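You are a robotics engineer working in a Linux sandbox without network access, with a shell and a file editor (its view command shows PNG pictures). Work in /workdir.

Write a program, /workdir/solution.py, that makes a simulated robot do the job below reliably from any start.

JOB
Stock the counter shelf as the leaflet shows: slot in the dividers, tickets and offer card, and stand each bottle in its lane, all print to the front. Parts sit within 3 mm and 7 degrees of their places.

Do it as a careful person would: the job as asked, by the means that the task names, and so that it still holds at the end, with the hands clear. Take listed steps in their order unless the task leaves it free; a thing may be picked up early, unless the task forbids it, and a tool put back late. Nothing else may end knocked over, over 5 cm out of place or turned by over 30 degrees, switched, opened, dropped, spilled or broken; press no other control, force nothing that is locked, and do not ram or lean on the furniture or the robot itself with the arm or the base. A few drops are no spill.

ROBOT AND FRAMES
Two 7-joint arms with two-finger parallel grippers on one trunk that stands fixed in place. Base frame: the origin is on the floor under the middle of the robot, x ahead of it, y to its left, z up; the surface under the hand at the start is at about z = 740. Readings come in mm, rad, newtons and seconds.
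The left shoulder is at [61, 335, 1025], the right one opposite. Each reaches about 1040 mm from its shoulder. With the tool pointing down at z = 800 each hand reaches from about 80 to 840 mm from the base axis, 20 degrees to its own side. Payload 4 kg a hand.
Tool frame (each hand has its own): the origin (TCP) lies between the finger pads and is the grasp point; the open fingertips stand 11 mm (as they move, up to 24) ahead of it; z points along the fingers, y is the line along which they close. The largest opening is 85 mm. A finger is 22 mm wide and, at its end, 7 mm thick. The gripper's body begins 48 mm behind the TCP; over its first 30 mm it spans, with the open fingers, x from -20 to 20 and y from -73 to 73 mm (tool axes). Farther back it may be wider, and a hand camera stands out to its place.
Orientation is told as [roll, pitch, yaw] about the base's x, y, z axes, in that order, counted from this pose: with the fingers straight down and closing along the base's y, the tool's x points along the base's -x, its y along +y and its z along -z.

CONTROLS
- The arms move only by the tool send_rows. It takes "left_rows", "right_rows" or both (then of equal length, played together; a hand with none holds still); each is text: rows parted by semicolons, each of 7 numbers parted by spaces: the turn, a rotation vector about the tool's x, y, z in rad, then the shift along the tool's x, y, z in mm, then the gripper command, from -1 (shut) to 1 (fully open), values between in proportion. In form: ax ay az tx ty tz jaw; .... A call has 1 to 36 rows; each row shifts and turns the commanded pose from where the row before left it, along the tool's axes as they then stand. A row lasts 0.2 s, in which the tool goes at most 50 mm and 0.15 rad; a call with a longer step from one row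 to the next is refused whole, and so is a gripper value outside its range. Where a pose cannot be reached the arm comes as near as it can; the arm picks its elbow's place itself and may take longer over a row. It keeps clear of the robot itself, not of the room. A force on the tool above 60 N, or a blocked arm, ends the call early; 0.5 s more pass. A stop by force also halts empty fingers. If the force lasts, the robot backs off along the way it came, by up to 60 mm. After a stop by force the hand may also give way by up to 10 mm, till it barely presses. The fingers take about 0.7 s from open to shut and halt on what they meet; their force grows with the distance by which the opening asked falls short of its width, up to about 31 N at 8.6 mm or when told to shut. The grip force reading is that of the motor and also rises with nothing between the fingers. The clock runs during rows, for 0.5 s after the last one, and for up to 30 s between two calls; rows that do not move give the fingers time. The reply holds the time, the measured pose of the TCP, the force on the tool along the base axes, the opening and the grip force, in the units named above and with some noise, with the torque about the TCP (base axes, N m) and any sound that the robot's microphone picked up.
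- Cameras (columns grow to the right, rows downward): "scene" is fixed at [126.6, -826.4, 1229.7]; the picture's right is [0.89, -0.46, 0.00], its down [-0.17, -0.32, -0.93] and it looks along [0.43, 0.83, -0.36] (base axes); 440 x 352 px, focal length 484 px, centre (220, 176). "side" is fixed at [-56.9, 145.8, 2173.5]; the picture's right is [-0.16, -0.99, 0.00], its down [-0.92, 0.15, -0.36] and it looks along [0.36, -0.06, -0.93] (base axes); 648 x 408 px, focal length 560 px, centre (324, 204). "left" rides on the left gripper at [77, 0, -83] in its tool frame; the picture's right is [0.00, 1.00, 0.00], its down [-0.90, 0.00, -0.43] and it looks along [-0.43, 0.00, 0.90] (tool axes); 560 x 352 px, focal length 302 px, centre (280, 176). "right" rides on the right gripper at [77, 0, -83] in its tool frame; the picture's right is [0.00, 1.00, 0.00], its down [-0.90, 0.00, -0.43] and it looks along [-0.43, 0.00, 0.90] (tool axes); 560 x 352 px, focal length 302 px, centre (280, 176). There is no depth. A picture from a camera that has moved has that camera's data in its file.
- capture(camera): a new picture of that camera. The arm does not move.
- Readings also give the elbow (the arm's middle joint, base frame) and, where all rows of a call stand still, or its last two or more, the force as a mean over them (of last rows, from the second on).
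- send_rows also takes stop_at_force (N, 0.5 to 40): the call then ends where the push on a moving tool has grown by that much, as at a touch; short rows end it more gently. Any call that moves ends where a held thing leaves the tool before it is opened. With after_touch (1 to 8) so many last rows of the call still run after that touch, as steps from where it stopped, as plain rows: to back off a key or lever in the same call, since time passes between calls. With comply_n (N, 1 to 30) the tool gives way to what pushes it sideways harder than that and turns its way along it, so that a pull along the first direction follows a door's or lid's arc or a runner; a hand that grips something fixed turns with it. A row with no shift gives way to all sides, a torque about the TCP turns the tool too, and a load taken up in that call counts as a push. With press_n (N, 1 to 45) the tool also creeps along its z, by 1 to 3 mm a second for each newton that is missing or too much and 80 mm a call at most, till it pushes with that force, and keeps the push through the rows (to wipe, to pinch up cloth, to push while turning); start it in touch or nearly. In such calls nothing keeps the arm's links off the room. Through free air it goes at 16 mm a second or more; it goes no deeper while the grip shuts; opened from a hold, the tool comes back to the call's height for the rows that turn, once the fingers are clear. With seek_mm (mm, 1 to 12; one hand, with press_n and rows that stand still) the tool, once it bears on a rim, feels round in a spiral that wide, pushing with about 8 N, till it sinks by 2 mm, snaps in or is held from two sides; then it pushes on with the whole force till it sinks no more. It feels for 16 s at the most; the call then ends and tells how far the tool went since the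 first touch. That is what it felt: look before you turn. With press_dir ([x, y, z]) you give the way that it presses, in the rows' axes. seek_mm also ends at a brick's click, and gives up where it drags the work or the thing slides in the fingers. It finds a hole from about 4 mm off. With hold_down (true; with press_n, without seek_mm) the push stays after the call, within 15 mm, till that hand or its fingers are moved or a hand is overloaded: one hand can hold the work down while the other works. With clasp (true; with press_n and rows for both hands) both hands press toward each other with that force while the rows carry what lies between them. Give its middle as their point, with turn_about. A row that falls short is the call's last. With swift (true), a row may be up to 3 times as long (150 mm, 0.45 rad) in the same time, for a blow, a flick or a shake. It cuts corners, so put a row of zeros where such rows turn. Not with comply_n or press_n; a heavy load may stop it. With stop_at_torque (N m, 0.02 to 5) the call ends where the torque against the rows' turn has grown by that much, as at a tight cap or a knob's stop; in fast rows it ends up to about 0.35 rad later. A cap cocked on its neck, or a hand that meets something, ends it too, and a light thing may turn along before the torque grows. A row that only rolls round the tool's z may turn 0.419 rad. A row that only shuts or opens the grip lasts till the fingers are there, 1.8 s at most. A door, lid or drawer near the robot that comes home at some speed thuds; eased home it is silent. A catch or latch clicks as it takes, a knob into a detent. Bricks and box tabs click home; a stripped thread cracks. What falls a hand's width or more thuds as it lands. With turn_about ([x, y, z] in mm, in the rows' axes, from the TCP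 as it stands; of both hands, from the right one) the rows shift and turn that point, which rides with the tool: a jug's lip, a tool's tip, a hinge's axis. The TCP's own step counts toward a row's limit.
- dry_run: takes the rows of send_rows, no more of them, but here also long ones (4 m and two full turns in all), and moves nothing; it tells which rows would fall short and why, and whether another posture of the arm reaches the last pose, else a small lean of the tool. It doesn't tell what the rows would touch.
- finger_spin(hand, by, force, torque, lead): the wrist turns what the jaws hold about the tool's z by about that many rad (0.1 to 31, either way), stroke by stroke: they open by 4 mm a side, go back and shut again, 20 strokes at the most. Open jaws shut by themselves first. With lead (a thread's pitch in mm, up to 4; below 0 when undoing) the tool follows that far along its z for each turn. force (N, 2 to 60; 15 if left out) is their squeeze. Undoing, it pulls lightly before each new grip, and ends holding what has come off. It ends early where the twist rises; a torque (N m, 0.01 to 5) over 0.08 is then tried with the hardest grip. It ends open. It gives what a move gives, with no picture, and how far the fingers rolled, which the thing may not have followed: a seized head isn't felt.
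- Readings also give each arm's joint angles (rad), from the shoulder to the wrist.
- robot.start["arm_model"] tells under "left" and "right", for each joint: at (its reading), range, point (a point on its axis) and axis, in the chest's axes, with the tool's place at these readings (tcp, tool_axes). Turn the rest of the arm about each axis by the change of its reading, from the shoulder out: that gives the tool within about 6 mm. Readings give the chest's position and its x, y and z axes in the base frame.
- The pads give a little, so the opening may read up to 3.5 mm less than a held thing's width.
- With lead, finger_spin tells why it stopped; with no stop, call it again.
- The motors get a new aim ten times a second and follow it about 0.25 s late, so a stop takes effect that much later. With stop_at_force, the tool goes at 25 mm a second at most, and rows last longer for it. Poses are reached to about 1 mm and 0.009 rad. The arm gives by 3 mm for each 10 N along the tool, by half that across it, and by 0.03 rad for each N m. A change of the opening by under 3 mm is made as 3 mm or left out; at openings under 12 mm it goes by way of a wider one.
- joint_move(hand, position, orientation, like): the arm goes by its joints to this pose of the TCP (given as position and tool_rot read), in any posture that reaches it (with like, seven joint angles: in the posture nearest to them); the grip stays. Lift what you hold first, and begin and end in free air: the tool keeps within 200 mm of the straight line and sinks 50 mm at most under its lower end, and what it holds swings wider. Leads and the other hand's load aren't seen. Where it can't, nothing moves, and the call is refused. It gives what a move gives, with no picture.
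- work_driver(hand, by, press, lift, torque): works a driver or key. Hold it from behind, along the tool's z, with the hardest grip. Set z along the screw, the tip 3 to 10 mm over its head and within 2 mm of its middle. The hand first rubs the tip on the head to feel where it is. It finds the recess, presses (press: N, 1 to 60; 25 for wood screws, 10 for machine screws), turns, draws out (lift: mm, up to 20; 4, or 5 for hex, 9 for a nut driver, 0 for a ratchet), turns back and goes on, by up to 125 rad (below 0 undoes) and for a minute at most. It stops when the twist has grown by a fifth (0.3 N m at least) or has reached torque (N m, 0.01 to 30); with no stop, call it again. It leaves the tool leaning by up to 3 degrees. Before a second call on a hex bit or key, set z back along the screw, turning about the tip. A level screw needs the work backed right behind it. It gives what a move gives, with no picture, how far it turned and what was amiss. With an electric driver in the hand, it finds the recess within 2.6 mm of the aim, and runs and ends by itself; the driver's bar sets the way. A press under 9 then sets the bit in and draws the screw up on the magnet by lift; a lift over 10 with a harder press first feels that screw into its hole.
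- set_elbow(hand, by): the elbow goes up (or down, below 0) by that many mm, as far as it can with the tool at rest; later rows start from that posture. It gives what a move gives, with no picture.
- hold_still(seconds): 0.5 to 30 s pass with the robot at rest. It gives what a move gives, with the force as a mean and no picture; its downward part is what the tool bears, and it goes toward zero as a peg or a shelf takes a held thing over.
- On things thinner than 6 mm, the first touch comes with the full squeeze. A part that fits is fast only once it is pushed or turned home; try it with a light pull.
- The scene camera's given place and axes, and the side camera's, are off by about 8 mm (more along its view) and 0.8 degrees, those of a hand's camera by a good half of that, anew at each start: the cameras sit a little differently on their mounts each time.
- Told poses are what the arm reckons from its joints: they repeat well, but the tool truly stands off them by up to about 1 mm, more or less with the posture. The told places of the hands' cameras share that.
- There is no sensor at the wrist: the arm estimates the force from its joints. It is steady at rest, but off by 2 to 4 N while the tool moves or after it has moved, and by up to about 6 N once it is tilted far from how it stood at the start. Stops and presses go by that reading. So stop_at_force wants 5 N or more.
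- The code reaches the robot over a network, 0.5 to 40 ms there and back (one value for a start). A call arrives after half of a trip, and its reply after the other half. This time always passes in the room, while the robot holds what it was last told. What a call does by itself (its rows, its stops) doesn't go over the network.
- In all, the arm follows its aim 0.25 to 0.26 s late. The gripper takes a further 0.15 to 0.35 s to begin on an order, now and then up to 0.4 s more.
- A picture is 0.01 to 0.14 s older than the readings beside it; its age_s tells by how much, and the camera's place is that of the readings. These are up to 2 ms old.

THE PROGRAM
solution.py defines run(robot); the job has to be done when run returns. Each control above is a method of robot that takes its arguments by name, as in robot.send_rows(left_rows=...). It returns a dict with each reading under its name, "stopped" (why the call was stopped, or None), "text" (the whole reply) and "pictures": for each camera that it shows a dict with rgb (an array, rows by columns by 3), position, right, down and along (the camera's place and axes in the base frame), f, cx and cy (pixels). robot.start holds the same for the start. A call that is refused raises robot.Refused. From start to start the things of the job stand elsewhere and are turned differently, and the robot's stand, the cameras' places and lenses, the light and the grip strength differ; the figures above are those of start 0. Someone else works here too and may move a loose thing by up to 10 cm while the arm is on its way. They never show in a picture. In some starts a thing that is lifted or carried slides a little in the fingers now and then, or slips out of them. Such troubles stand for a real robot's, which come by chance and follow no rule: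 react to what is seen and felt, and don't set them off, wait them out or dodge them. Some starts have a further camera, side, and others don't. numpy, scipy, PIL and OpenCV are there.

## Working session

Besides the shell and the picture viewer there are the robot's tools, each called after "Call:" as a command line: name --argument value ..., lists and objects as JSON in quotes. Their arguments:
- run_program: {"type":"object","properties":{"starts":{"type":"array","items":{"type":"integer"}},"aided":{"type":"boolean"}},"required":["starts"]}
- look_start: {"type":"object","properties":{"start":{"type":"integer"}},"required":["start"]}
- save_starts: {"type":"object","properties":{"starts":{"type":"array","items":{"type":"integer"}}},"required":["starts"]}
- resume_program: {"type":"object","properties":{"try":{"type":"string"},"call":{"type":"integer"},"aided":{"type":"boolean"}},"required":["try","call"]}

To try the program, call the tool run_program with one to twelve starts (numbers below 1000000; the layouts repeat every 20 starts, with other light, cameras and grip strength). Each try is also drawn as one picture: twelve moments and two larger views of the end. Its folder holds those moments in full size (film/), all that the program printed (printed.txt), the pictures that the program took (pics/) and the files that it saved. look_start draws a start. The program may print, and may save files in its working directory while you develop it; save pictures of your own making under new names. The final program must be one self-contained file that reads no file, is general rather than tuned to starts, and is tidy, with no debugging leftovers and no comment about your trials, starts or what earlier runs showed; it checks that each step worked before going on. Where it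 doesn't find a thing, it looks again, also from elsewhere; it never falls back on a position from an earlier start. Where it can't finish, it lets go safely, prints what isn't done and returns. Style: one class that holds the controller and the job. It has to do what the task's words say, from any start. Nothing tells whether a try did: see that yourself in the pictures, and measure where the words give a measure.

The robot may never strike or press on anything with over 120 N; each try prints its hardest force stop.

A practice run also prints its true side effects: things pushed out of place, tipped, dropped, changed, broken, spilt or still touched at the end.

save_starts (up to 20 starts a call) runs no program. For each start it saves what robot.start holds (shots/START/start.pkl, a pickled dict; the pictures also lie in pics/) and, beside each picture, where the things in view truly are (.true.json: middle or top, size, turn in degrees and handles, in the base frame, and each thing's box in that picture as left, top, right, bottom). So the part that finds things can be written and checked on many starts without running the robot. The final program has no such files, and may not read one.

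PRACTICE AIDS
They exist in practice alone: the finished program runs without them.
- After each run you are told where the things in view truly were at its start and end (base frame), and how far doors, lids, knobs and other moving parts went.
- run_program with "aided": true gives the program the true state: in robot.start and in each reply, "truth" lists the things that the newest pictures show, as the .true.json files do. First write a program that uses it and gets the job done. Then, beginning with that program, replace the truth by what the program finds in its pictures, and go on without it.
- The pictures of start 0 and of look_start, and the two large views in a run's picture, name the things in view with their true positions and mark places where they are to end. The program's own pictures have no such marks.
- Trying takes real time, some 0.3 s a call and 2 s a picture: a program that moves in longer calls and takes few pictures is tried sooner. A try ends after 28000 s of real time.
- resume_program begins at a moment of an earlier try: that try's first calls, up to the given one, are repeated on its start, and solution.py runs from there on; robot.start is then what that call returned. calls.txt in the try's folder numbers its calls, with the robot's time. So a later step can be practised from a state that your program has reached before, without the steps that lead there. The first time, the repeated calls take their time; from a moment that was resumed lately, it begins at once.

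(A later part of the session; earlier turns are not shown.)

Call:
run_program --starts '[63,76,79,80,82,83,84,85,86,87]' --aided true

```text
start 63: the program ran to its end; ended at 2026 s after 1108 calls; force stops 0; side effects: none; picture: runs/038_start63/film.png
truly, at the start (base frame, mm): counter shelf middle [519.0, -35.0, 827.0], turned -77.0 degrees; shelf divider middle [303.0, 84.0, 776.0], turned -86.0 degrees; shelf divider middle [341.0, 87.0, 776.0], turned -86.0 degrees; shelf divider middle [310.0, -18.0, 776.0], turned -86.0 degrees; shelf divider middle [348.0, -15.0, 776.0], turned -86.0 degrees; shelf ticket middle [361.0, -196.0, 768.0], turned -86.0 degrees; shelf ticket middle [317.0, -119.0, 768.0], turned -86.0 degrees; shelf ticket middle [396.0, -154.0, 768.0], turned -86.0 degrees; shelf ticket middle [323.0, -199.0, 768.0], turned -86.0 degrees; shelf ticket middle [355.0, -117.0, 768.0], turned -86.0 degrees; special offer card middle [382.0, 39.0, 787.0], turned -86.0 degrees; small toilet gel bottle middle [386.0, -336.0, 819.0], turned -68.0 degrees; small toilet gel bottle middle [475.0, -429.0, 819.0], turned 112.0 degrees; small floor cleaner bottle middle [396.0, -450.0, 819.0], turned 86.0 degrees; small floor cleaner bottle middle [556.0, -329.0, 819.0], turned -123.0 degrees; small dish liquid bottle middle [455.0, -310.0, 819.0], turned -140.0 degrees
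truly, at the end (base frame, mm): counter shelf middle [519.0, -35.0, 827.0], turned -77.0 degrees; shelf divider middle [542.0, -134.0, 776.0], turned 13.0 degrees; shelf divider middle [497.0, 65.0, 776.0], turned 13.0 degrees; shelf divider middle [528.0, -68.0, 776.0], turned 13.0 degrees; shelf divider middle [511.0, -2.0, 776.0], turned 13.0 degrees; shelf ticket middle [425.0, 83.0, 768.0], turned -77.0 degrees; shelf ticket middle [440.0, 17.0, 768.0], turned -77.0 degrees; shelf ticket middle [455.0, -49.0, 768.0], turned -77.0 degrees; shelf ticket middle [485.0, -181.0, 768.0], turned -77.0 degrees; shelf ticket middle [470.0, -116.0, 768.0], turned -77.0 degrees; special offer card middle [584.0, -21.0, 940.0], turned -77.0 degrees; small toilet gel bottle middle [509.0, 102.0, 823.0], turned -77.0 degrees; small toilet gel bottle middle [469.0, 93.0, 823.0], turned -77.0 degrees; small floor cleaner bottle middle [485.0, 27.0, 823.0], turned -80.0 degrees; small floor cleaner bottle middle [525.0, 36.0, 823.0], turned -77.0 degrees; small dish liquid bottle middle [539.0, -29.0, 823.0], turned -78.0 degrees
Setback: the right hand has lost its part
Setback: the right hand has lost its part
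Setback: the left hand has lost its part
Setback: dropped
Setback: dropped
Setback: the right hand has lost its part
Setback: dropped

start 76: the program ran to its end; ended at 396 s after 180 calls; force stops 0; side effects: none; picture: runs/038_start76/film.png
truly, at the start (base frame, mm): counter shelf middle [634.0, 38.0, 827.0], turned -84.0 degrees; shelf divider middle [414.0, 179.0, 776.0], turned -89.0 degrees; shelf divider middle [452.0, 180.0, 776.0], turned -89.0 degrees; shelf divider middle [416.0, 77.0, 776.0], turned -89.0 degrees; shelf divider middle [454.0, 78.0, 776.0], turned -89.0 degrees; shelf ticket middle [458.0, -104.0, 768.0], turned -89.0 degrees; shelf ticket middle [418.0, -25.0, 768.0], turned -89.0 degrees; shelf ticket middle [495.0, -63.0, 768.0], turned -89.0 degrees; shelf ticket middle [420.0, -105.0, 768.0], turned -89.0 degrees; shelf ticket middle [456.0, -24.0, 768.0], turned -89.0 degrees; special offer card middle [491.0, 130.0, 787.0], turned -89.0 degrees; small toilet gel bottle middle [511.0, -220.0, 819.0], turned 99.0 degrees; small toilet gel bottle middle [615.0, -319.0, 819.0], turned 108.0 degrees; small floor cleaner bottle middle [513.0, -329.0, 819.0], turned -13.0 degrees; small floor cleaner bottle middle [679.0, -227.0, 819.0], turned -123.0 degrees; small dish liquid bottle middle [594.0, -230.0, 819.0], turned 42.0 degrees
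truly, at the end (base frame, mm): counter shelf middle [634.0, 38.0, 827.0], turned -84.0 degrees; shelf divider middle [417.0, 179.0, 776.0], turned -89.0 degrees; shelf divider middle [363.0, -499.0, 768.0], turned 81.0 degrees; shelf divider middle [418.0, 77.0, 776.0], turned -89.0 degrees; shelf divider middle [456.0, 77.0, 776.0], turned -89.0 degrees; shelf ticket middle [458.0, -105.0, 768.0], turned -89.0 degrees; shelf ticket middle [419.0, -25.0, 768.0], turned -89.0 degrees; shelf ticket middle [496.0, -64.0, 768.0], turned -89.0 degrees; shelf ticket middle [420.0, -105.0, 768.0], turned -89.0 degrees; shelf ticket middle [457.0, -25.0, 768.0], turned -89.0 degrees; special offer card middle [495.0, 129.0, 787.0], turned -89.0 degrees; small toilet gel bottle middle [511.0, -220.0, 819.0], turned 99.0 degrees; small toilet gel bottle middle [615.0, -319.0, 819.0], turned 108.0 degrees; small floor cleaner bottle middle [513.0, -329.0, 819.0], turned -13.0 degrees; small floor cleaner bottle middle [679.0, -227.0, 819.0], turned -123.0 degrees; small dish liquid bottle middle [594.0, -230.0, 819.0], turned 42.0 degrees
Setback: dropped
Setback: the right hand cannot make room
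Setback: the right hand cannot make room
Setback: the right hand cannot make room
Setback: the right hand cannot make room
Setback: the right hand cannot make room
Setback: the right hand cannot make room
Setback: the right hand cannot make room
Setback: the right hand cannot make room
Setback: the right hand cannot make room
Setback: the right hand cannot make room
Setback: the right hand cannot make room
Setback: the right hand cannot make room
Setback: the right hand cannot make room
Setback: the right hand cannot make room
Setback: the right hand cannot make room
Stopped, as there were too many setbacks. Not done: divider, divider, divider, divider, blue ticket, green ticket, yellow ticket, red ticket, red ticket, red bottle, red bottle, blue bottle, green bottle, yellow bottle, red bottle, red bottle, blue bottle, green bottle, yellow bottle, card.

start 79: the program ran to its end; ended at 2788 s after 1386 calls; force stops 0; side effects: none; picture: runs/038_start79/film.png
truly, at the start (base frame, mm): counter shelf middle [594.0, 31.0, 827.0], turned -89.0 degrees; shelf divider middle [362.0, 150.0, 776.0], turned -84.0 degrees; shelf divider middle [400.0, 154.0, 776.0], turned -84.0 degrees; shelf divider middle [373.0, 49.0, 776.0], turned -84.0 degrees; shelf divider middle [410.0, 53.0, 776.0], turned -84.0 degrees; shelf ticket middle [430.0, -128.0, 768.0], turned -84.0 degrees; shelf ticket middle [384.0, -53.0, 768.0], turned -84.0 degrees; shelf ticket middle [463.0, -85.0, 768.0], turned -84.0 degrees; shelf ticket middle [392.0, -132.0, 768.0], turned -84.0 degrees; shelf ticket middle [421.0, -49.0, 768.0], turned -84.0 degrees; special offer card middle [443.0, 107.0, 787.0], turned -84.0 degrees; small toilet gel bottle middle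 [463.0, -256.0, 819.0], turned -69.0 degrees; small toilet gel bottle middle [550.0, -350.0, 819.0], turned 111.0 degrees; small floor cleaner bottle middle [474.0, -334.0, 819.0], turned 151.0 degrees; small floor cleaner bottle middle [642.0, -270.0, 819.0], turned -160.0 degrees; small dish liquid bottle middle [537.0, -261.0, 819.0], turned -31.0 degrees
truly, at the end (base frame, mm): counter shelf middle [594.0, 31.0, 827.0], turned -89.0 degrees; shelf divider middle [596.0, -70.0, 776.0], turned 1.0 degrees; shelf divider middle [592.0, 133.0, 776.0], turned 1.0 degrees; shelf divider middle [594.0, -3.0, 776.0], turned 1.0 degrees; shelf divider middle [593.0, 65.0, 776.0], turned 1.0 degrees; shelf ticket middle [527.0, 167.0, 768.0], turned -89.0 degrees; shelf ticket middle [528.0, 98.0, 768.0], turned -89.0 degrees; shelf ticket middle [527.0, 30.0, 768.0], turned -89.0 degrees; shelf ticket middle [530.0, -106.0, 768.0], turned -88.0 degrees; shelf ticket middle [529.0, -38.0, 768.0], turned -89.0 degrees; special offer card middle [490.0, 253.0, 741.0], turned -88.0 degrees; small toilet gel bottle middle [612.0, 166.0, 823.0], turned -90.0 degrees; small toilet gel bottle middle [572.0, 169.0, 823.0], turned -90.0 degrees; small floor cleaner bottle middle [574.0, 99.0, 823.0], turned -89.0 degrees; small floor cleaner bottle middle [614.0, 99.0, 823.0], turned -89.0 degrees; small dish liquid bottle middle [614.0, 32.0, 823.0], turned -89.0 degrees
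Setback: the right hand has lost its part
Setback: dropped
Setback: dropped
Setback: the right hand has lost its part
Setback: the card 0 is not as it was
Setback: dropped
Setback: the fingers met something at the card 0
Setback: the fingers met something at the card 0
Setback: the fingers met something at the card 0
Setback: the fingers met something at the card 0
Setback: the fingers met something at the card 0
Setback: the fingers met something at the card 0
Setback: the fingers met something at the card 0
Setback: the fingers met something at the card 0
Setback: the fingers met something at the card 0
Setback: the fingers met something at the card 0
Stopped, as there were too many setbacks. Not done: card.

start 80: the program ran to its end; ended at 911 s after 522 calls; force stops 0; side effects: none; picture: runs/038_start80/film.png
truly, at the start (base frame, mm): counter shelf middle [577.0, 26.0, 827.0], turned 85.0 degrees; shelf divider middle [340.0, 150.0, 776.0], turned -84.0 degrees; shelf divider middle [377.0, 155.0, 776.0], turned -84.0 degrees; shelf divider middle [351.0, 49.0, 776.0], turned -84.0 degrees; shelf divider middle [388.0, 53.0, 776.0], turned -84.0 degrees; shelf ticket middle [408.0, -128.0, 768.0], turned -84.0 degrees; shelf ticket middle [362.0, -52.0, 768.0], turned -84.0 degrees; shelf ticket middle [441.0, -84.0, 768.0], turned -84.0 degrees; shelf ticket middle [370.0, -132.0, 768.0], turned -84.0 degrees; shelf ticket middle [399.0, -48.0, 768.0], turned -84.0 degrees; special offer card middle [421.0, 108.0, 787.0], turned -84.0 degrees; small toilet gel bottle middle [452.0, -243.0, 819.0], turned -64.0 degrees; small toilet gel bottle middle [547.0, -329.0, 819.0], turned 116.0 degrees; small floor cleaner bottle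 middle [463.0, -338.0, 819.0], turned -9.0 degrees; small floor cleaner bottle middle [621.0, -224.0, 819.0], turned -119.0 degrees; small dish liquid bottle middle [546.0, -216.0, 819.0], turned -130.0 degrees
truly, at the end (base frame, mm): counter shelf middle [577.0, 26.0, 827.0], turned 85.0 degrees; shelf divider middle [586.0, 128.0, 776.0], turned 175.0 degrees; shelf divider middle [580.0, 60.0, 776.0], turned 175.0 degrees; shelf divider middle [573.0, -8.0, 776.0], turned 175.0 degrees; shelf divider middle [568.0, -76.0, 776.0], turned 175.0 degrees; shelf ticket middle [631.0, -115.0, 768.0], turned 85.0 degrees; shelf ticket middle [334.0, -51.0, 746.0], turned -84.0 degrees; shelf ticket middle [442.0, -84.0, 768.0], turned -84.0 degrees; shelf ticket middle [370.0, -132.0, 768.0], turned -84.0 degrees; shelf ticket middle [399.0, -48.0, 768.0], turned -84.0 degrees; special offer card middle [421.0, 108.0, 787.0], turned -84.0 degrees; small toilet gel bottle middle [452.0, -243.0, 819.0], turned -64.0 degrees; small toilet gel bottle middle [547.0, -329.0, 819.0], turned 116.0 degrees; small floor cleaner bottle middle [463.0, -338.0, 819.0], turned -9.0 degrees; small floor cleaner bottle middle [621.0, -224.0, 819.0], turned -119.0 degrees; small dish liquid bottle middle [546.0, -216.0, 819.0], turned -130.0 degrees
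Setback: dropped
Setback: the fingers missed the ticket 0
Setback: the fingers missed the ticket 0
Setback: the fingers missed the ticket 0
Setback: the fingers missed the ticket 0
Setback: the fingers missed the ticket 0
Setback: the fingers missed the ticket 0
Setback: the fingers missed the ticket 0
Setback: the fingers missed the ticket 0
Setback: the fingers missed the ticket 0
Setback: the fingers missed the ticket 0
Setback: the fingers missed the ticket 0
Setback: the fingers missed the ticket 0
Setback: the fingers missed the ticket 0
Setback: the fingers missed the ticket 0
Setback: the fingers missed the ticket 0
Stopped, as there were too many setbacks. Not done: green ticket, yellow ticket, red ticket, red ticket, red bottle, red bottle, blue bottle, green bottle, yellow bottle, red bottle, red bottle, blue bottle, green bottle, yellow bottle, card.

start 82: the program ran to its end; ended at 2557 s after 1274 calls; force stops 0; side effects: none; picture: runs/038_start82/film.png
truly, at the start (base frame, mm): counter shelf middle [596.0, 27.0, 827.0], turned -85.0 degrees; shelf divider middle [381.0, 161.0, 776.0], turned -88.0 degrees; shelf divider middle [419.0, 162.0, 776.0], turned -88.0 degrees; shelf divider middle [384.0, 59.0, 776.0], turned -88.0 degrees; shelf divider middle [422.0, 60.0, 776.0], turned -88.0 degrees; shelf ticket middle [427.0, -122.0, 768.0], turned -88.0 degrees; shelf ticket middle [387.0, -43.0, 768.0], turned -88.0 degrees; shelf ticket middle [464.0, -81.0, 768.0], turned -88.0 degrees; shelf ticket middle [389.0, -123.0, 768.0], turned -88.0 degrees; shelf ticket middle [425.0, -42.0, 768.0], turned -88.0 degrees; special offer card middle [458.0, 112.0, 787.0], turned -88.0 degrees; small toilet gel bottle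 middle [449.0, -236.0, 819.0], turned -24.0 degrees; small toilet gel bottle middle [551.0, -337.0, 819.0], turned 111.0 degrees; small floor cleaner bottle middle [466.0, -338.0, 819.0], turned -14.0 degrees; small floor cleaner bottle middle [634.0, -240.0, 819.0], turned -124.0 degrees; small dish liquid bottle middle [549.0, -241.0, 819.0], turned 41.0 degrees
truly, at the end (base frame, mm): counter shelf middle [596.0, 27.0, 827.0], turned -85.0 degrees; shelf divider middle [594.0, 61.0, 776.0], turned 5.0 degrees; shelf divider middle [587.0, 129.0, 776.0], turned -175.0 degrees; shelf divider middle [606.0, -74.0, 776.0], turned 5.0 degrees; shelf divider middle [600.0, -7.0, 776.0], turned -175.0 degrees; shelf ticket middle [519.0, 156.0, 768.0], turned -85.0 degrees; shelf ticket middle [524.0, 89.0, 768.0], turned -85.0 degrees; shelf ticket middle [530.0, 22.0, 768.0], turned -85.0 degrees; shelf ticket middle [543.0, -115.0, 768.0], turned -84.0 degrees; shelf ticket middle [537.0, -46.0, 768.0], turned -85.0 degrees; special offer card middle [662.0, 34.0, 940.0], turned -85.0 degrees; small toilet gel bottle middle [603.0, 164.0, 823.0], turned -85.0 degrees; small toilet gel bottle middle [564.0, 161.0, 823.0], turned -85.0 degrees; small floor cleaner bottle middle [569.0, 93.0, 823.0], turned -84.0 degrees; small floor cleaner bottle middle [610.0, 97.0, 823.0], turned -85.0 degrees; small dish liquid bottle middle [615.0, 29.0, 823.0], turned -84.0 degrees
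Setback: dropped
Setback: the divider 3 is not as it was
Setback: dropped
Setback: the fingers missed the divider 3
Setback: the fingers missed the divider 3
Setback: dropped

start 83: the program ran to its end; ended at 2366 s after 1223 calls; force stops 0; side effects: none; picture: runs/038_start83/film.png
truly, at the start (base frame, mm): counter shelf middle [519.0, -35.0, 827.0], turned -77.0 degrees; shelf divider middle [303.0, 84.0, 776.0], turned -86.0 degrees; shelf divider middle [341.0, 87.0, 776.0], turned -86.0 degrees; shelf divider middle [310.0, -18.0, 776.0], turned -86.0 degrees; shelf divider middle [348.0, -15.0, 776.0], turned -86.0 degrees; shelf ticket middle [361.0, -196.0, 768.0], turned -86.0 degrees; shelf ticket middle [317.0, -119.0, 768.0], turned -86.0 degrees; shelf ticket middle [396.0, -154.0, 768.0], turned -86.0 degrees; shelf ticket middle [323.0, -199.0, 768.0], turned -86.0 degrees; shelf ticket middle [355.0, -117.0, 768.0], turned -86.0 degrees; special offer card middle [382.0, 39.0, 787.0], turned -86.0 degrees; small toilet gel bottle middle [386.0, -336.0, 819.0], turned -68.0 degrees; small toilet gel bottle middle [475.0, -428.0, 819.0], turned 112.0 degrees; small floor cleaner bottle middle [396.0, -450.0, 819.0], turned 86.0 degrees; small floor cleaner bottle middle [556.0, -329.0, 819.0], turned -123.0 degrees; small dish liquid bottle middle [455.0, -310.0, 819.0], turned -140.0 degrees
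truly, at the end (base frame, mm): counter shelf middle [519.0, -35.0, 827.0], turned -77.0 degrees; shelf divider middle [541.0, -134.0, 776.0], turned 13.0 degrees; shelf divider middle [497.0, 65.0, 776.0], turned 13.0 degrees; shelf divider middle [527.0, -68.0, 776.0], turned 13.0 degrees; shelf divider middle [512.0, -1.0, 776.0], turned 13.0 degrees; shelf ticket middle [425.0, 84.0, 768.0], turned -77.0 degrees; shelf ticket middle [438.0, 17.0, 768.0], turned -77.0 degrees; shelf ticket middle [453.0, -49.0, 768.0], turned -77.0 degrees; shelf ticket middle [485.0, -182.0, 768.0], turned -78.0 degrees; shelf ticket middle [470.0, -115.0, 768.0], turned -77.0 degrees; special offer card middle [584.0, -20.0, 940.0], turned -77.0 degrees; small toilet gel bottle middle [509.0, 102.0, 823.0], turned -77.0 degrees; small toilet gel bottle middle [470.0, 93.0, 823.0], turned -80.0 degrees; small floor cleaner bottle middle [486.0, 27.0, 823.0], turned -78.0 degrees; small floor cleaner bottle middle [525.0, 37.0, 823.0], turned -77.0 degrees; small dish liquid bottle middle [540.0, -30.0, 823.0], turned -77.0 degrees
Setback: dropped
Setback: the left hand has lost its part
Setback: dropped

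start 84: the program ran to its end; ended at 2265 s after 1159 calls; force stops 0; side effects: none; picture: runs/038_start84/film.png
truly, at the start (base frame, mm): counter shelf middle [528.0, 38.0, 827.0], turned -94.0 degrees; shelf divider middle [351.0, 160.0, 776.0], turned -100.0 degrees; shelf divider middle [389.0, 154.0, 776.0], turned -100.0 degrees; shelf divider middle [334.0, 60.0, 776.0], turned -100.0 degrees; shelf divider middle [371.0, 53.0, 776.0], turned -100.0 degrees; shelf ticket middle [340.0, -126.0, 768.0], turned -100.0 degrees; shelf ticket middle [316.0, -41.0, 768.0], turned -100.0 degrees; shelf ticket middle [384.0, -93.0, 768.0], turned -100.0 degrees; shelf ticket middle [302.0, -119.0, 768.0], turned -100.0 degrees; shelf ticket middle [353.0, -47.0, 768.0], turned -100.0 degrees; special offer card middle [417.0, 97.0, 787.0], turned -100.0 degrees; small toilet gel bottle middle [367.0, -259.0, 819.0], turned -72.0 degrees; small toilet gel bottle middle [448.0, -357.0, 819.0], turned 108.0 degrees; small floor cleaner bottle middle [363.0, -355.0, 819.0], turned -17.0 degrees; small floor cleaner bottle middle [536.0, -264.0, 819.0], turned -127.0 degrees; small dish liquid bottle middle [451.0, -261.0, 819.0], turned 38.0 degrees
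truly, at the end (base frame, mm): counter shelf middle [528.0, 38.0, 827.0], turned -94.0 degrees; shelf divider middle [520.0, -64.0, 776.0], turned -4.0 degrees; shelf divider middle [534.0, 140.0, 776.0], turned -4.0 degrees; shelf divider middle [525.0, 4.0, 776.0], turned -4.0 degrees; shelf divider middle [529.0, 72.0, 776.0], turned -4.0 degrees; shelf ticket middle [472.0, 178.0, 768.0], turned -94.0 degrees; shelf ticket middle [467.0, 111.0, 768.0], turned -94.0 degrees; shelf ticket middle [462.0, 43.0, 768.0], turned -94.0 degrees; shelf ticket middle [452.0, -93.0, 768.0], turned -94.0 degrees; shelf ticket middle [457.0, -25.0, 768.0], turned -94.0 degrees; special offer card middle [594.0, 32.0, 940.0], turned -94.0 degrees; small toilet gel bottle middle [558.0, 172.0, 823.0], turned -94.0 degrees; small toilet gel bottle middle [518.0, 176.0, 823.0], turned -94.0 degrees; small floor cleaner bottle middle [512.0, 107.0, 823.0], turned -94.0 degrees; small floor cleaner bottle middle [554.0, 104.0, 823.0], turned -93.0 degrees; small dish liquid bottle middle [547.0, 36.0, 823.0], turned -93.0 degrees
Setback: dropped
Setback: dropped
Setback: dropped
Setback: dropped

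start 85: the program ran to its end; ended at 2045 s after 1111 calls; force stops 0; side effects: none; picture: runs/038_start85/film.png
truly, at the start (base frame, mm): counter shelf middle [559.0, -100.0, 827.0], turned -103.0 degrees; shelf divider middle [354.0, 43.0, 776.0], turned -95.0 degrees; shelf divider middle [392.0, 39.0, 776.0], turned -95.0 degrees; shelf divider middle [345.0, -59.0, 776.0], turned -95.0 degrees; shelf divider middle [383.0, -62.0, 776.0], turned -95.0 degrees; shelf ticket middle [366.0, -244.0, 768.0], turned -95.0 degrees; shelf ticket middle [335.0, -160.0, 768.0], turned -95.0 degrees; shelf ticket middle [407.0, -207.0, 768.0], turned -95.0 degrees; shelf ticket middle [328.0, -240.0, 768.0], turned -95.0 degrees; shelf ticket middle [373.0, -164.0, 768.0], turned -95.0 degrees; special offer card middle [425.0, -15.0, 787.0], turned -95.0 degrees; small toilet gel bottle middle [400.0, -386.0, 819.0], turned -69.0 degrees; small toilet gel bottle middle [487.0, -480.0, 819.0], turned 111.0 degrees; small floor cleaner bottle middle [402.0, -482.0, 819.0], turned -14.0 degrees; small floor cleaner bottle middle [570.0, -382.0, 819.0], turned -124.0 degrees; small dish liquid bottle middle [480.0, -360.0, 819.0], turned -158.0 degrees
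truly, at the end (base frame, mm): counter shelf middle [559.0, -100.0, 827.0], turned -103.0 degrees; shelf divider middle [535.0, -199.0, 776.0], turned -13.0 degrees; shelf divider middle [581.0, -1.0, 776.0], turned -13.0 degrees; shelf divider middle [552.0, -134.0, 776.0], turned -13.0 degrees; shelf divider middle [567.0, -68.0, 776.0], turned -13.0 degrees; shelf ticket middle [525.0, 46.0, 768.0], turned -103.0 degrees; shelf ticket middle [508.0, -18.0, 768.0], turned -103.0 degrees; shelf ticket middle [493.0, -86.0, 768.0], turned -103.0 degrees; shelf ticket middle [463.0, -218.0, 768.0], turned -103.0 degrees; shelf ticket middle [478.0, -152.0, 768.0], turned -103.0 degrees; special offer card middle [623.0, -115.0, 940.0], turned -103.0 degrees; small toilet gel bottle middle [610.0, 28.0, 823.0], turned -104.0 degrees; small toilet gel bottle middle [570.0, 35.0, 823.0], turned -103.0 degrees; small floor cleaner bottle middle [596.0, -39.0, 823.0], turned -103.0 degrees; small floor cleaner bottle middle [554.0, -30.0, 823.0], turned -103.0 degrees; small dish liquid bottle middle [539.0, -96.0, 823.0], turned -112.0 degrees
Setback: dropped
Setback: dropped
Setback: dropped

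start 86: the program ran to its end; ended at 2738 s after 1394 calls; force stops 0; side effects: none; picture: runs/038_start86/film.png
truly, at the start (base frame, mm): counter shelf middle [631.0, 41.0, 827.0], turned -87.0 degrees; shelf divider middle [407.0, 127.0, 776.0], turned -83.0 degrees; shelf divider middle [445.0, 131.0, 776.0], turned -83.0 degrees; shelf divider middle [419.0, 26.0, 776.0], turned -83.0 degrees; shelf divider middle [457.0, 30.0, 776.0], turned -83.0 degrees; shelf ticket middle [478.0, -151.0, 768.0], turned -83.0 degrees; shelf ticket middle [431.0, -76.0, 768.0], turned -83.0 degrees; shelf ticket middle [511.0, -107.0, 768.0], turned -83.0 degrees; shelf ticket middle [441.0, -155.0, 768.0], turned -83.0 degrees; shelf ticket middle [469.0, -71.0, 768.0], turned -83.0 degrees; special offer card middle [489.0, 85.0, 787.0], turned -83.0 degrees; small toilet gel bottle middle [529.0, -291.0, 819.0], turned -56.0 degrees; small toilet gel bottle middle [634.0, -364.0, 819.0], turned 124.0 degrees; small floor cleaner bottle middle [551.0, -384.0, 819.0], turned -1.0 degrees; small floor cleaner bottle middle [694.0, -251.0, 819.0], turned -111.0 degrees; small dish liquid bottle middle [612.0, -271.0, 819.0], turned 54.0 degrees
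truly, at the end (base frame, mm): counter shelf middle [631.0, 41.0, 827.0], turned -87.0 degrees; shelf divider middle [635.0, -61.0, 776.0], turned -177.0 degrees; shelf divider middle [626.0, 143.0, 776.0], turned 2.0 degrees; shelf divider middle [632.0, 7.0, 776.0], turned 3.0 degrees; shelf divider middle [630.0, 75.0, 776.0], turned 3.0 degrees; shelf ticket middle [558.0, 175.0, 768.0], turned -88.0 degrees; shelf ticket middle [561.0, 105.0, 768.0], turned -87.0 degrees; shelf ticket middle [564.0, 39.0, 768.0], turned -87.0 degrees; shelf ticket middle [571.0, -98.0, 768.0], turned -87.0 degrees; shelf ticket middle [567.0, -30.0, 768.0], turned -87.0 degrees; special offer card middle [697.0, 44.0, 940.0], turned -87.0 degrees; small toilet gel bottle middle [647.0, 177.0, 823.0], turned -88.0 degrees; small toilet gel bottle middle [604.0, 176.0, 823.0], turned -87.0 degrees; small floor cleaner bottle middle [608.0, 107.0, 823.0], turned -87.0 degrees; small floor cleaner bottle middle [647.0, 112.0, 823.0], turned -86.0 degrees; small dish liquid bottle middle [650.0, 42.0, 823.0], turned -90.0 degrees
Setback: dropped
Setback: the right hand has lost its part
Setback: the left hand has lost its part
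Setback: the left hand has lost its part
Setback: dropped
Setback: the left hand has lost its part
Setback: the right hand has lost its part
Setback: dropped
Setback: the red bottle 4 is not as it was
Setback: the fingers met something at the red bottle 4
Setback: the red bottle 4 is not as it was
Setback: the right hand has lost its part
Setback: dropped

start 87: the program ran to its end; ended at 442 s after 225 calls; force stops 0; side effects: none; picture: runs/038_start87/film.png
truly, at the start (base frame, mm): counter shelf middle [548.0, 54.0, 827.0], turned -90.0 degrees; shelf divider middle [340.0, 172.0, 776.0], turned -88.0 degrees; shelf divider middle [378.0, 173.0, 776.0], turned -88.0 degrees; shelf divider middle [343.0, 70.0, 776.0], turned -88.0 degrees; shelf divider middle [381.0, 71.0, 776.0], turned -88.0 degrees; shelf ticket middle [386.0, -111.0, 768.0], turned -88.0 degrees; shelf ticket middle [346.0, -32.0, 768.0], turned -88.0 degrees; shelf ticket middle [423.0, -70.0, 768.0], turned -88.0 degrees; shelf ticket middle [348.0, -112.0, 768.0], turned -88.0 degrees; shelf ticket middle [383.0, -31.0, 768.0], turned -88.0 degrees; special offer card middle [417.0, 123.0, 787.0], turned -88.0 degrees; small toilet gel bottle middle [437.0, -245.0, 819.0], turned -69.0 degrees; small toilet gel bottle middle [525.0, -339.0, 819.0], turned 111.0 degrees; small floor cleaner bottle middle [440.0, -341.0, 819.0], turned -14.0 degrees; small floor cleaner bottle middle [607.0, -241.0, 819.0], turned -124.0 degrees; small dish liquid bottle middle [514.0, -222.0, 819.0], turned 71.0 degrees
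truly, at the end (base frame, mm): counter shelf middle [548.0, 54.0, 827.0], turned -90.0 degrees; shelf divider middle [547.0, 157.0, 776.0], turned 0.0 degrees; shelf divider middle [365.0, -490.0, 768.0], turned -100.0 degrees; shelf divider middle [345.0, 71.0, 776.0], turned -89.0 degrees; shelf divider middle [383.0, 71.0, 776.0], turned -89.0 degrees; shelf ticket middle [386.0, -111.0, 768.0], turned -89.0 degrees; shelf ticket middle [347.0, -31.0, 768.0], turned -89.0 degrees; shelf ticket middle [423.0, -70.0, 768.0], turned -89.0 degrees; shelf ticket middle [348.0, -111.0, 768.0], turned -89.0 degrees; shelf ticket middle [385.0, -31.0, 768.0], turned -89.0 degrees; special offer card middle [421.0, 123.0, 787.0], turned -89.0 degrees; small toilet gel bottle middle [437.0, -245.0, 819.0], turned -69.0 degrees; small toilet gel bottle middle [525.0, -339.0, 819.0], turned 111.0 degrees; small floor cleaner bottle middle [440.0, -341.0, 819.0], turned -14.0 degrees; small floor cleaner bottle middle [607.0, -241.0, 819.0], turned -124.0 degrees; small dish liquid bottle middle [514.0, -222.0, 819.0], turned 71.0 degrees
Setback: dropped
Setback: the right hand cannot make room
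Setback: the right hand cannot make room
Setback: the right hand cannot make room
Setback: the right hand cannot make room
Setback: the right hand cannot make room
Setback: the right hand cannot make room
Setback: the right hand cannot make room
Setback: the right hand cannot make room
Setback: the right hand cannot make room
Setback: the right hand cannot make room
Setback: the right hand cannot make room
Setback: the right hand cannot make room
Setback: the right hand cannot make room
Setback: the right hand cannot make room
Setback: the right hand cannot make room
Setback: the right hand cannot make room
Stopped, as there were too many setbacks. Not done: divider, divider, divider, blue ticket, green ticket, yellow ticket, red ticket, red ticket, red bottle, red bottle, blue bottle, green bottle, yellow bottle, red bottle, red bottle, blue bottle, green bottle, yellow bottle, card.
```

```bash
cd /workdir && ls && wc -l src/*.py && cat src/c_move.py
```

```text
base.py
build.py
cr.py
dev.py
e1.py
e2.py
e3.py
e4.py
ed.py
fitbottle.py
fitrack.py
fitshelf.py
kin.py
l.sh
lg.sh
mkstate.py
mont.py
pics
r.sh
rp.py
runs
sfm.py
shots
solution.py
src
src_old008
src_old011
src_old013
src_old015
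src_old020
src_old029
src_old031
src_old032
src_old033
st.py
start0
sv.py
t1.py
t10.py
t11.py
t12.py
t13.py
t14.py
t15.py
t16.py
t17.py
t18.py
t19.py
t2.py
t20.py
t21.py
t22.py
t23.py
t24.py
t25.py
t26.py
t27.py
t3.py
t30.py
t31.py
t32.py
t33.py
t33a.py
t34.py
t35.py
t36.py
t37.py
t38.py
t4.py
t5.py
t6.py
t7.py
t8.py
t9.py
tmp
truth.py
vis.py
   350 src/a_head.py
    21 src/b_init.py
   250 src/b_see.py
   291 src/c_move.py
   659 src/d_job.py
     8 src/x_collect.py
    11 src/x_drop.py
    36 src/x_exp1.py
    13 src/x_exp2.py
     3 src/x_plates.py
     3 src/x_reds.py
     7 src/x_shots.py
    10 src/x_state.py
    98 src/z_dev.py
  1760 total
    # ---------------------------------------------------------------- moving

    def other(self, hand):
        return self.hands[hand is self.hands[0]]

    def read(self, reply):
        for hand in self.hands:
            turn = Rotation.from_euler("xyz", reply[hand.name + "_tool_rot"]).as_rotvec()
            hand.pose = frame(reply[hand.name + "_position"], turn) @ DOWN
            hand.opening = float(np.clip(reply[hand.name + "_grip_width"], 0, 85))
            hand.elbow = reply[hand.name + "_elbow"] - hand.shoulder
            hand.wound_up = abs(reply[hand.name + "_joint angles"][0]) > 1.9

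    @staticmethod
    def rows(hand, poses):
        steps = inv(np.concatenate([[hand.pose], poses[:-1]])) @ poses
        return [" ".join(f"{value:.5f}" for value in (*turn_of(step), *step[:3, 3], hand.jaw)) for step in steps]

    def play(self, hand, poses, **guard):
        """Moves the tool through the poses, one a row. Returns why it was stopped, if it was."""
        rows = self.rows(hand, np.array(poses))
        for k in range(0, len(rows), 36):
            reply = self.robot.send_rows(**{hand.name + "_rows": ";".join(rows[k:k + 36])}, **guard)
            self.read(reply)
            if hand.load and (hand.opening < hand.hold.least or "left the tool" in str(reply["stopped"])):
                self.lose(hand.load)
                hand.load = None
                raise RuntimeError(f"the {hand.name} hand has lost its part")
            if reply["stopped"]:
                return reply["stopped"]
            distance, angle = apart(hand.pose, poses[k:k + 36][-1])
            if distance > 14 or angle > .07:
                raise RuntimeError(f"the {hand.name} hand fell short by {distance:.0f} mm")
        return None

    def move(self, hand, poses):
        stopped = self.play(hand, [*poses, poses[-1]])
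        if stopped:
            raise RuntimeError(f"the {hand.name} hand was stopped: {stopped}")

    def shift(self, hand, goal, step=20):
        self.move(hand, between(hand.pose, goal, step))

    def line_up(self, hand, goal):
        """A short straight move, corrected by the measured pose."""
        for _ in range(3):
            distance, angle = apart(hand.pose, goal)
            if distance < .4 and angle < .004:
                return
            self.shift(hand, goal)

    def set_jaws(self, hand, opening):
        if hand.jaw != opening / 42.5 - 1:
            hand.jaw = opening / 42.5 - 1
            self.play(hand, [hand.pose])

    def close(self, hand):
        """Shuts the fingers. Returns whether they halt on something of the width that is expected."""
        self.set_jaws(hand, hand.hold.shut)
        return hand.hold.least < hand.opening < hand.hold.most

    def raise_elbow(self, hand):
        """Brings an elbow that has swung aside back up, where the planning expects it."""
        line = unit(hand.pose[:3, 3] - WRIST * hand.pose[:3, 2] - hand.shoulder)
        out = hand.elbow - hand.elbow @ line * line
        sag = norm(out) * norm(line[:2]) - out[2]
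        if sag > 45:
            with suppress(self.robot.Refused):
                self.read(self.robot.set_elbow(hand=hand.name, by=float(sag - 5)))

    def reachable(self, hand, poses):
        """Asks the robot whether the arm can follow the poses."""
        chosen = np.unique(np.linspace(0, len(poses) - 1, 30).round().astype(int))
        try:
            reply = self.robot.dry_run(**{hand.name + "_rows": ";".join(self.rows(hand, poses[chosen]))})
        except self.robot.Refused:
            return False
        return "would fall short" not in reply["text"]

    # ---------------------------------------------------------------- planning

    @staticmethod
    def strain(hand, poses):
        """For each pose: how near the arm, elbow up, is to a limit (1 is at it), its last joint's angle, and how far its elbow is out."""
        tool = poses[:, :3, 2]
        wrist = poses[:, :3, 3] - WRIST * tool - hand.shoulder
        reach, line = norm(wrist, axis=1), unit(wrist)
        hinge = unit(np.cross(UP, line))
        out = unit(np.cross(line, hinge) + .25 * hand.side * hinge)
        along = (reach ** 2 + UPPER_ARM ** 2 - FOREARM ** 2) / (2 * reach)
        elbow = along[:, None] * line + np.sqrt(np.maximum(UPPER_ARM ** 2 - along ** 2, 0))[:, None] * out
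        fore = unit(wrist - elbow)
        x, y, z = np.einsum("ni,nik->kn", fore, poses[:, :3, :3])
        bend, twist = np.arccos(np.clip(z, -1, 1)), np.arctan2(y, x)
        roll = np.arccos(np.clip((unit(np.cross(fore, tool)) * np.cross(out, line)).sum(1), -1, 1))
        return np.max([(reach - 560) / 172, (340 - reach) / 80, (abs(twist) - 1.6) / 1.4, (bend - 1.5) / .52, (.7 - bend) / .5,
                       (roll - 1.6) / 1.1, (180 - wrist[:, 0]) / 120, 0 * reach], axis=0), twist, np.cross(elbow, hinge)[:, 2]

    def relief(self, margin, floor, without=None):
        """A height map, in cells of 2 mm, of what stands on the table, grown by the margin."""
        heights = np.full((1000, 600), self.table + floor, np.float32)
        solids = [apply(self.where(thing), part.points) for thing in self.standing() if thing is not without for part in thing.solids]
        for points in sorted(solids, key=lambda points: points[:, 2].max()):
            cells = (points[:, :2] / 2 + (0, 500)).round().astype(np.int32)
            cv2.fillConvexPoly(heights, cv2.convexHull(cells), max(points[:, 2].max(), self.table + floor))
        return cv2.dilate(heights, cv2.getStructuringElement(cv2.MORPH_ELLIPSE, (margin | 1, margin | 1))) + margin / 2

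    def standing(self):
        return [thing for thing in self.found() if all(thing is not hand.load for hand in self.hands)]

    @staticmethod
    def above(heights, points):
        column, row = np.moveaxis(np.clip(points[..., :2] / 2 + (.5, 500.5), 0, (599, 999)).astype(int), -1, 0)
        return points[..., 2] > heights[row, column]

    def clear(self, heights, poses, points):
        return self.above(heights, apply(poses, points)).all()

    @staticmethod
    def body(opening, load=None, held=None):
        """Points on the hand, and on the load that it holds at the pose held, in the tool's frame."""
        points = hand_skin(round(opening))
        return points if load is None else np.concatenate([points, apply(held, vertices(load))])

    def bulk(self, hand):
        return self.body(hand.opening, hand.load, hand.load and hand.load.pose)

    def ceiling(self):
        """A height that is over everything, wherever on the table it may stand."""
        return max([self.table + POST_TOP] + [self.where(card)[2, 3] + PINCH for card in self.standing() if card.kind == "card"]) + 12

    def aloft(self, poses, points):
        """The poses, raised till these points are at the ceiling or over it."""
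        lack = self.ceiling() - apply(poses, points)[..., 2].min(-1)
        return frame(np.maximum(lack, 0)[..., None] * UP) @ poses

    def routes(self, hand, start, goal, points):
        """Yields ways that suit the arm, short ones first, each as a leg up and across and a leg down.

        On some the tool turns, leaning or upright, at a stop between. Those that take the elbow
        over the shoulder come last, as they wind the first joint up.
        """
        def moved(pose, stop, upright):
            righting = np.arccos(np.clip(-pose[2, 2], -1, 1)) * unit(np.cross(UP, pose[:3, 2]))
            return frame((*stop, pose[2, 3]), upright * righting) @ frame(turn=turn_of(pose))

        first, last = self.aloft(np.array([start, goal]), points)
        stops = self.rng.uniform((260, -520), (600, 520), (40, 2))
        stops = sorted(stops, key=lambda stop: norm(stop - first[:2, 3]) + norm(stop - last[:2, 3]))
        ways = [[first, moved(first, *stop), moved(last, *stop), last] for stop in product(stops, (False, True))]
        strain, _, elbow = self.strain(hand, np.array([start, first, last]))
        limit, least = max(1, strain[:2].max() + .05), min(40, elbow.min() - 15)
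        for tame, way, long_way in product((True, False), [[first, last]] + ways, (False, True)):
            across = np.concatenate([between(*way[k:k + 2], 40, long_way and 2 * k + 2 == len(way)) for k in range(len(way) - 1)])
            legs = np.concatenate([between(start, first, 30), self.aloft(across, points)]), between(last, goal, 30)
            strain, twist, elbow = self.strain(hand, np.concatenate(legs))
            if strain.max() < limit and abs(np.diff(twist)).max() < 1 and tame == (elbow.min() > least):
                yield legs

    def passes(self, hand, poses):
        """Whether the hand keeps well away from the other one, if that holds a part out."""
        other = self.other(hand)
        if other.load is None:
            return True
        points = apply(inv(other.pose) @ poses, self.bulk(hand)[::4])
        return outside(hand_solids(round(other.opening)), points, 25) and outside(other.load.solids, apply(inv(other.load.pose), points), 25)

    def travel(self, hand, goal, parking=False):
        """Takes the hand, with what it holds, to the goal. The other hand, if it is empty, makes room first."""
        if not (parking or self.other(hand).load):
            self.park(self.other(hand))
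        hand.parked = False
        distance, angle = apart(hand.pose, goal)
        if distance < 10 and angle < .2:
            return self.shift(hand, goal)
        for afresh in (False,) if parking else (hand.wound_up, True):
            if afresh:
                self.park(hand)
            hand.parked = False
            for across, down in islice(self.routes(hand, hand.pose, goal, self.bulk(hand)), 8):
                poses = np.concatenate([across, down])
                if self.passes(hand, poses) and self.reachable(hand, poses):
                    self.move(hand, across)
                    if not np.allclose(across[-1], goal):
                        self.move(hand, down)
                    return self.raise_elbow(hand)
        raise RuntimeError(f"the {hand.name} hand finds no way")

    def park(self, hand):
        """Takes the hand aside, and its arm into the posture that the planning counts on."""
        def high(pose):
            return raised(self.aloft(raised(pose, -50), self.bulk(hand)), 50)

        if hand.parked:
            return
        yaw, load = 100 * DEG * hand.side, hand.load
        rest = high(frame((360, 520 * hand.side, self.table + 320), yaw * UP) @ DOWN)
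        try:
            self.travel(hand, rest, parking=True)
        except RuntimeError:
            if hand.load is not load:
                raise
            self.shift(hand, high(hand.pose))
        try:
            self.read(self.robot.joint_move(hand=hand.name, position=rest[:3, 3].tolist(), orientation=[0, 0, yaw], like=POSTURE))
        except self.robot.Refused as refusal:
            raise RuntimeError(f"the {hand.name} hand cannot make room") from refusal
        hand.parked = True

    def meet(self, holder, poses, opening):
        """Holds the part out where the other hand can get to the first of these poses in its frame that is free.

        Brings that hand there, but for the last 140 mm along its fingers, and returns the pose.
        """
        part, guest = holder.load, self.other(holder)
        back = frame(-np.outer((0, 20, 45, 80, 140), UP))
        for pose in poses:
            ways = np.concatenate([part.pose @ pose @ back, inv(back) @ part.pose @ pose])
            if ways[0, 2, 2] < .3 and all(outside(hand_solids(round(width)), apply(ways, self.body(own)), 3)
                                          for width, own in product((holder.opening, holder.hold.gap), (opening, 0))):
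                break
        else:
            raise RuntimeError(f"the {holder.name} hand covers the {part.name}")
        points = np.concatenate([apply(inv(part.pose), self.bulk(holder)), apply(pose @ back[::4], self.body(opening)).reshape(-1, 3)])
        places = frame(self.rng.uniform((400, -60, 0), (560, 60, 0), (6000, 3)), Rotation.random(6000, self.rng).as_rotvec())
        places = raised(self.aloft(places, points[ConvexHull(points).vertices]), 15)
        tools = places @ inv(part.pose)
        costs = sum(np.interp(self.strain(hand, own)[0], (.3, .6, .85, 1, 9), (0, .6, 2, 20, 99)) + own[:, :3, 2] @ (-.2, hand.side, .5)
                    for hand, own in ((holder, tools), (holder, tools @ back[-1]), (guest, places @ pose), (guest, places @ pose @ back[-1])))
        self.travel(holder, tools[np.argmin(costs - 6 * (part.kind == "bottle") * places[:, 2, 2])])
        self.set_jaws(guest, opening)
        self.travel(guest, self.where(part) @ pose @ back[-1])
        return pose

    def view_from(self, hand, point, distance, heading, lean=0.):
        """Takes a picture of the point from at least this far, with the tool turned and leaning forward much as asked."""
        leans = [(0, 0, 0)] + [(size * np.cos(a), size * np.sin(a), 0) for size in (.3, .6) for a in np.arange(8) * np.pi / 4]
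        turns = frame(turn=np.outer(heading + np.arange(24) * 15 * DEG, UP))
        poses = (turns[:, None] @ frame(turn=leans) @ DOWN).reshape(-1, 4, 4)
        poses[:, :3, 3] = point - poses[:, :3, :3] @ (CAMERA + distance * SIGHT)
        steepness = -poses[:, 2, :3] @ SIGHT
        poses = poses @ frame(np.outer((poses - self.aloft(poses, self.bulk(hand)))[:, 2, 3] / steepness, SIGHT))
        wanted, strain = turns[0] @ frame(turn=(0, -lean, 0)) @ DOWN, self.strain(hand, poses)[0]
        costs = (2 * strain ** 3 + 9 * (strain > .85) + 3 * np.maximum(.72 - steepness, 0)
                 + 1.5 * (1 - poses[:, :3, 1] @ wanted[:3, 1]) + 1.5 * norm(poses[:, :3, 2] - wanted[:3, 2], axis=1))
        if hand.load is not None:
            costs += 8 * np.maximum(.75 - (poses @ hand.load.pose)[:, 2, 2], 0)
        self.travel(hand, poses[costs.argmin()])
        return self.look(hand)

    def roomy(self, grips, part, places, margin=2, setbacks=(0,)):
        """Yields the grips, the cheapest first, for which there is room at the part's places, also this far back along the fingers."""
        low, high, back = self.relief(margin, 0, part), self.relief(8, 40, part), frame(-np.outer(setbacks, UP))
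        for grip in sorted(grips, key=lambda grip: grip.cost):
            tools, points = np.array(places)[:, None] @ grip.pose @ back, self.body(grip.hold.gap)
            if self.clear(low, tools, points[points[:, 2] >= -40]) and self.clear(high, tools, points[points[:, 2] < -40]):
                yield grip

    def choices(self, part, source, goal, hold):
        """Yields grips, the easiest first, with which a hand can take the part at source and hold it at goal."""
        lifts = [raised(end, KINDS[part.kind].drop + (40 if lying(end) else self.ceiling() - end[2, 3])) for end in (source, goal)]
        stations = np.array([source, goal, *lifts])[:, None] @ hold.poses
        ends, grips = stations[:2], []
        # The fingers close about level, and only a steep tool may reach in from behind, where the leaflet stands.
        fits = ((abs(ends[..., 2, 1]) < .13) & (ends[..., 2, 2] < .1) & ((ends[..., 2, 2] < -.8) | (ends[..., 0, 2] > -.2))).all(0)
        for hand in self.hands:
            strain = self.strain(hand, stations.reshape(-1, 4, 4))[0].reshape(4, -1).max(0)
            costs = hold.costs + strain ** 3 + .1 * hand.parked + self.rng.uniform(0, .3 * len(part.misses), len(strain))
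            grips += [Record(hand=hand, hold=hold, pose=hold.poses[k], cost=costs[k]) for k in np.flatnonzero(fits & (strain < .92))]
        return self.roomy(grips, part, [source, goal])

    def access(self, part, holds):
        """An easy grip, away from those that have missed, with which a hand gets at a stray part along its fingers, or None."""
        grips = []
        for hold, hand in product(holds, self.hands):
            tools = part.pose @ hold.poses
            strain = np.maximum(*(self.strain(hand, raised(tools, by))[0] for by in (0, 220)))
            before = (tools @ frame(-WRIST * UP))[:, 0, 3] < self.shelf.pose[0, 3] + 60
            costs = hold.costs + strain ** 3 + tools[:, 2, 2] + self.rng.uniform(0, .15, len(tools))
            costs += sum(np.exp(-(norm(tools[:, :3, 3] - miss, axis=1) / 30) ** 2) for miss in part.misses)
            grips += [Record(hand=hand, hold=hold, pose=hold.poses[k], cost=costs[k])
                      for k in np.flatnonzero((strain < .9) & (tools[:, 2, 2] < np.where(before, -.5, -.8)))]
        return next(chain(*(self.roomy(grips, part, [part.pose], margin, (2 + margin / 2, 15, 30, 45)) for margin in (4, 2, 0))), None)

    def plan(self, part, source, goal):
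        """A grip with which the part can be carried from source to goal, or None."""
        for grip in islice(self.choices(part, source, goal, usual_hold(part.kind, lying(source))), 8):
            points = self.body(grip.hold.gap, part, inv(grip.pose))
            if any(True for _ in self.routes(grip.hand, source @ grip.pose, goal @ grip.pose, points)):
                return grip
        return None
```

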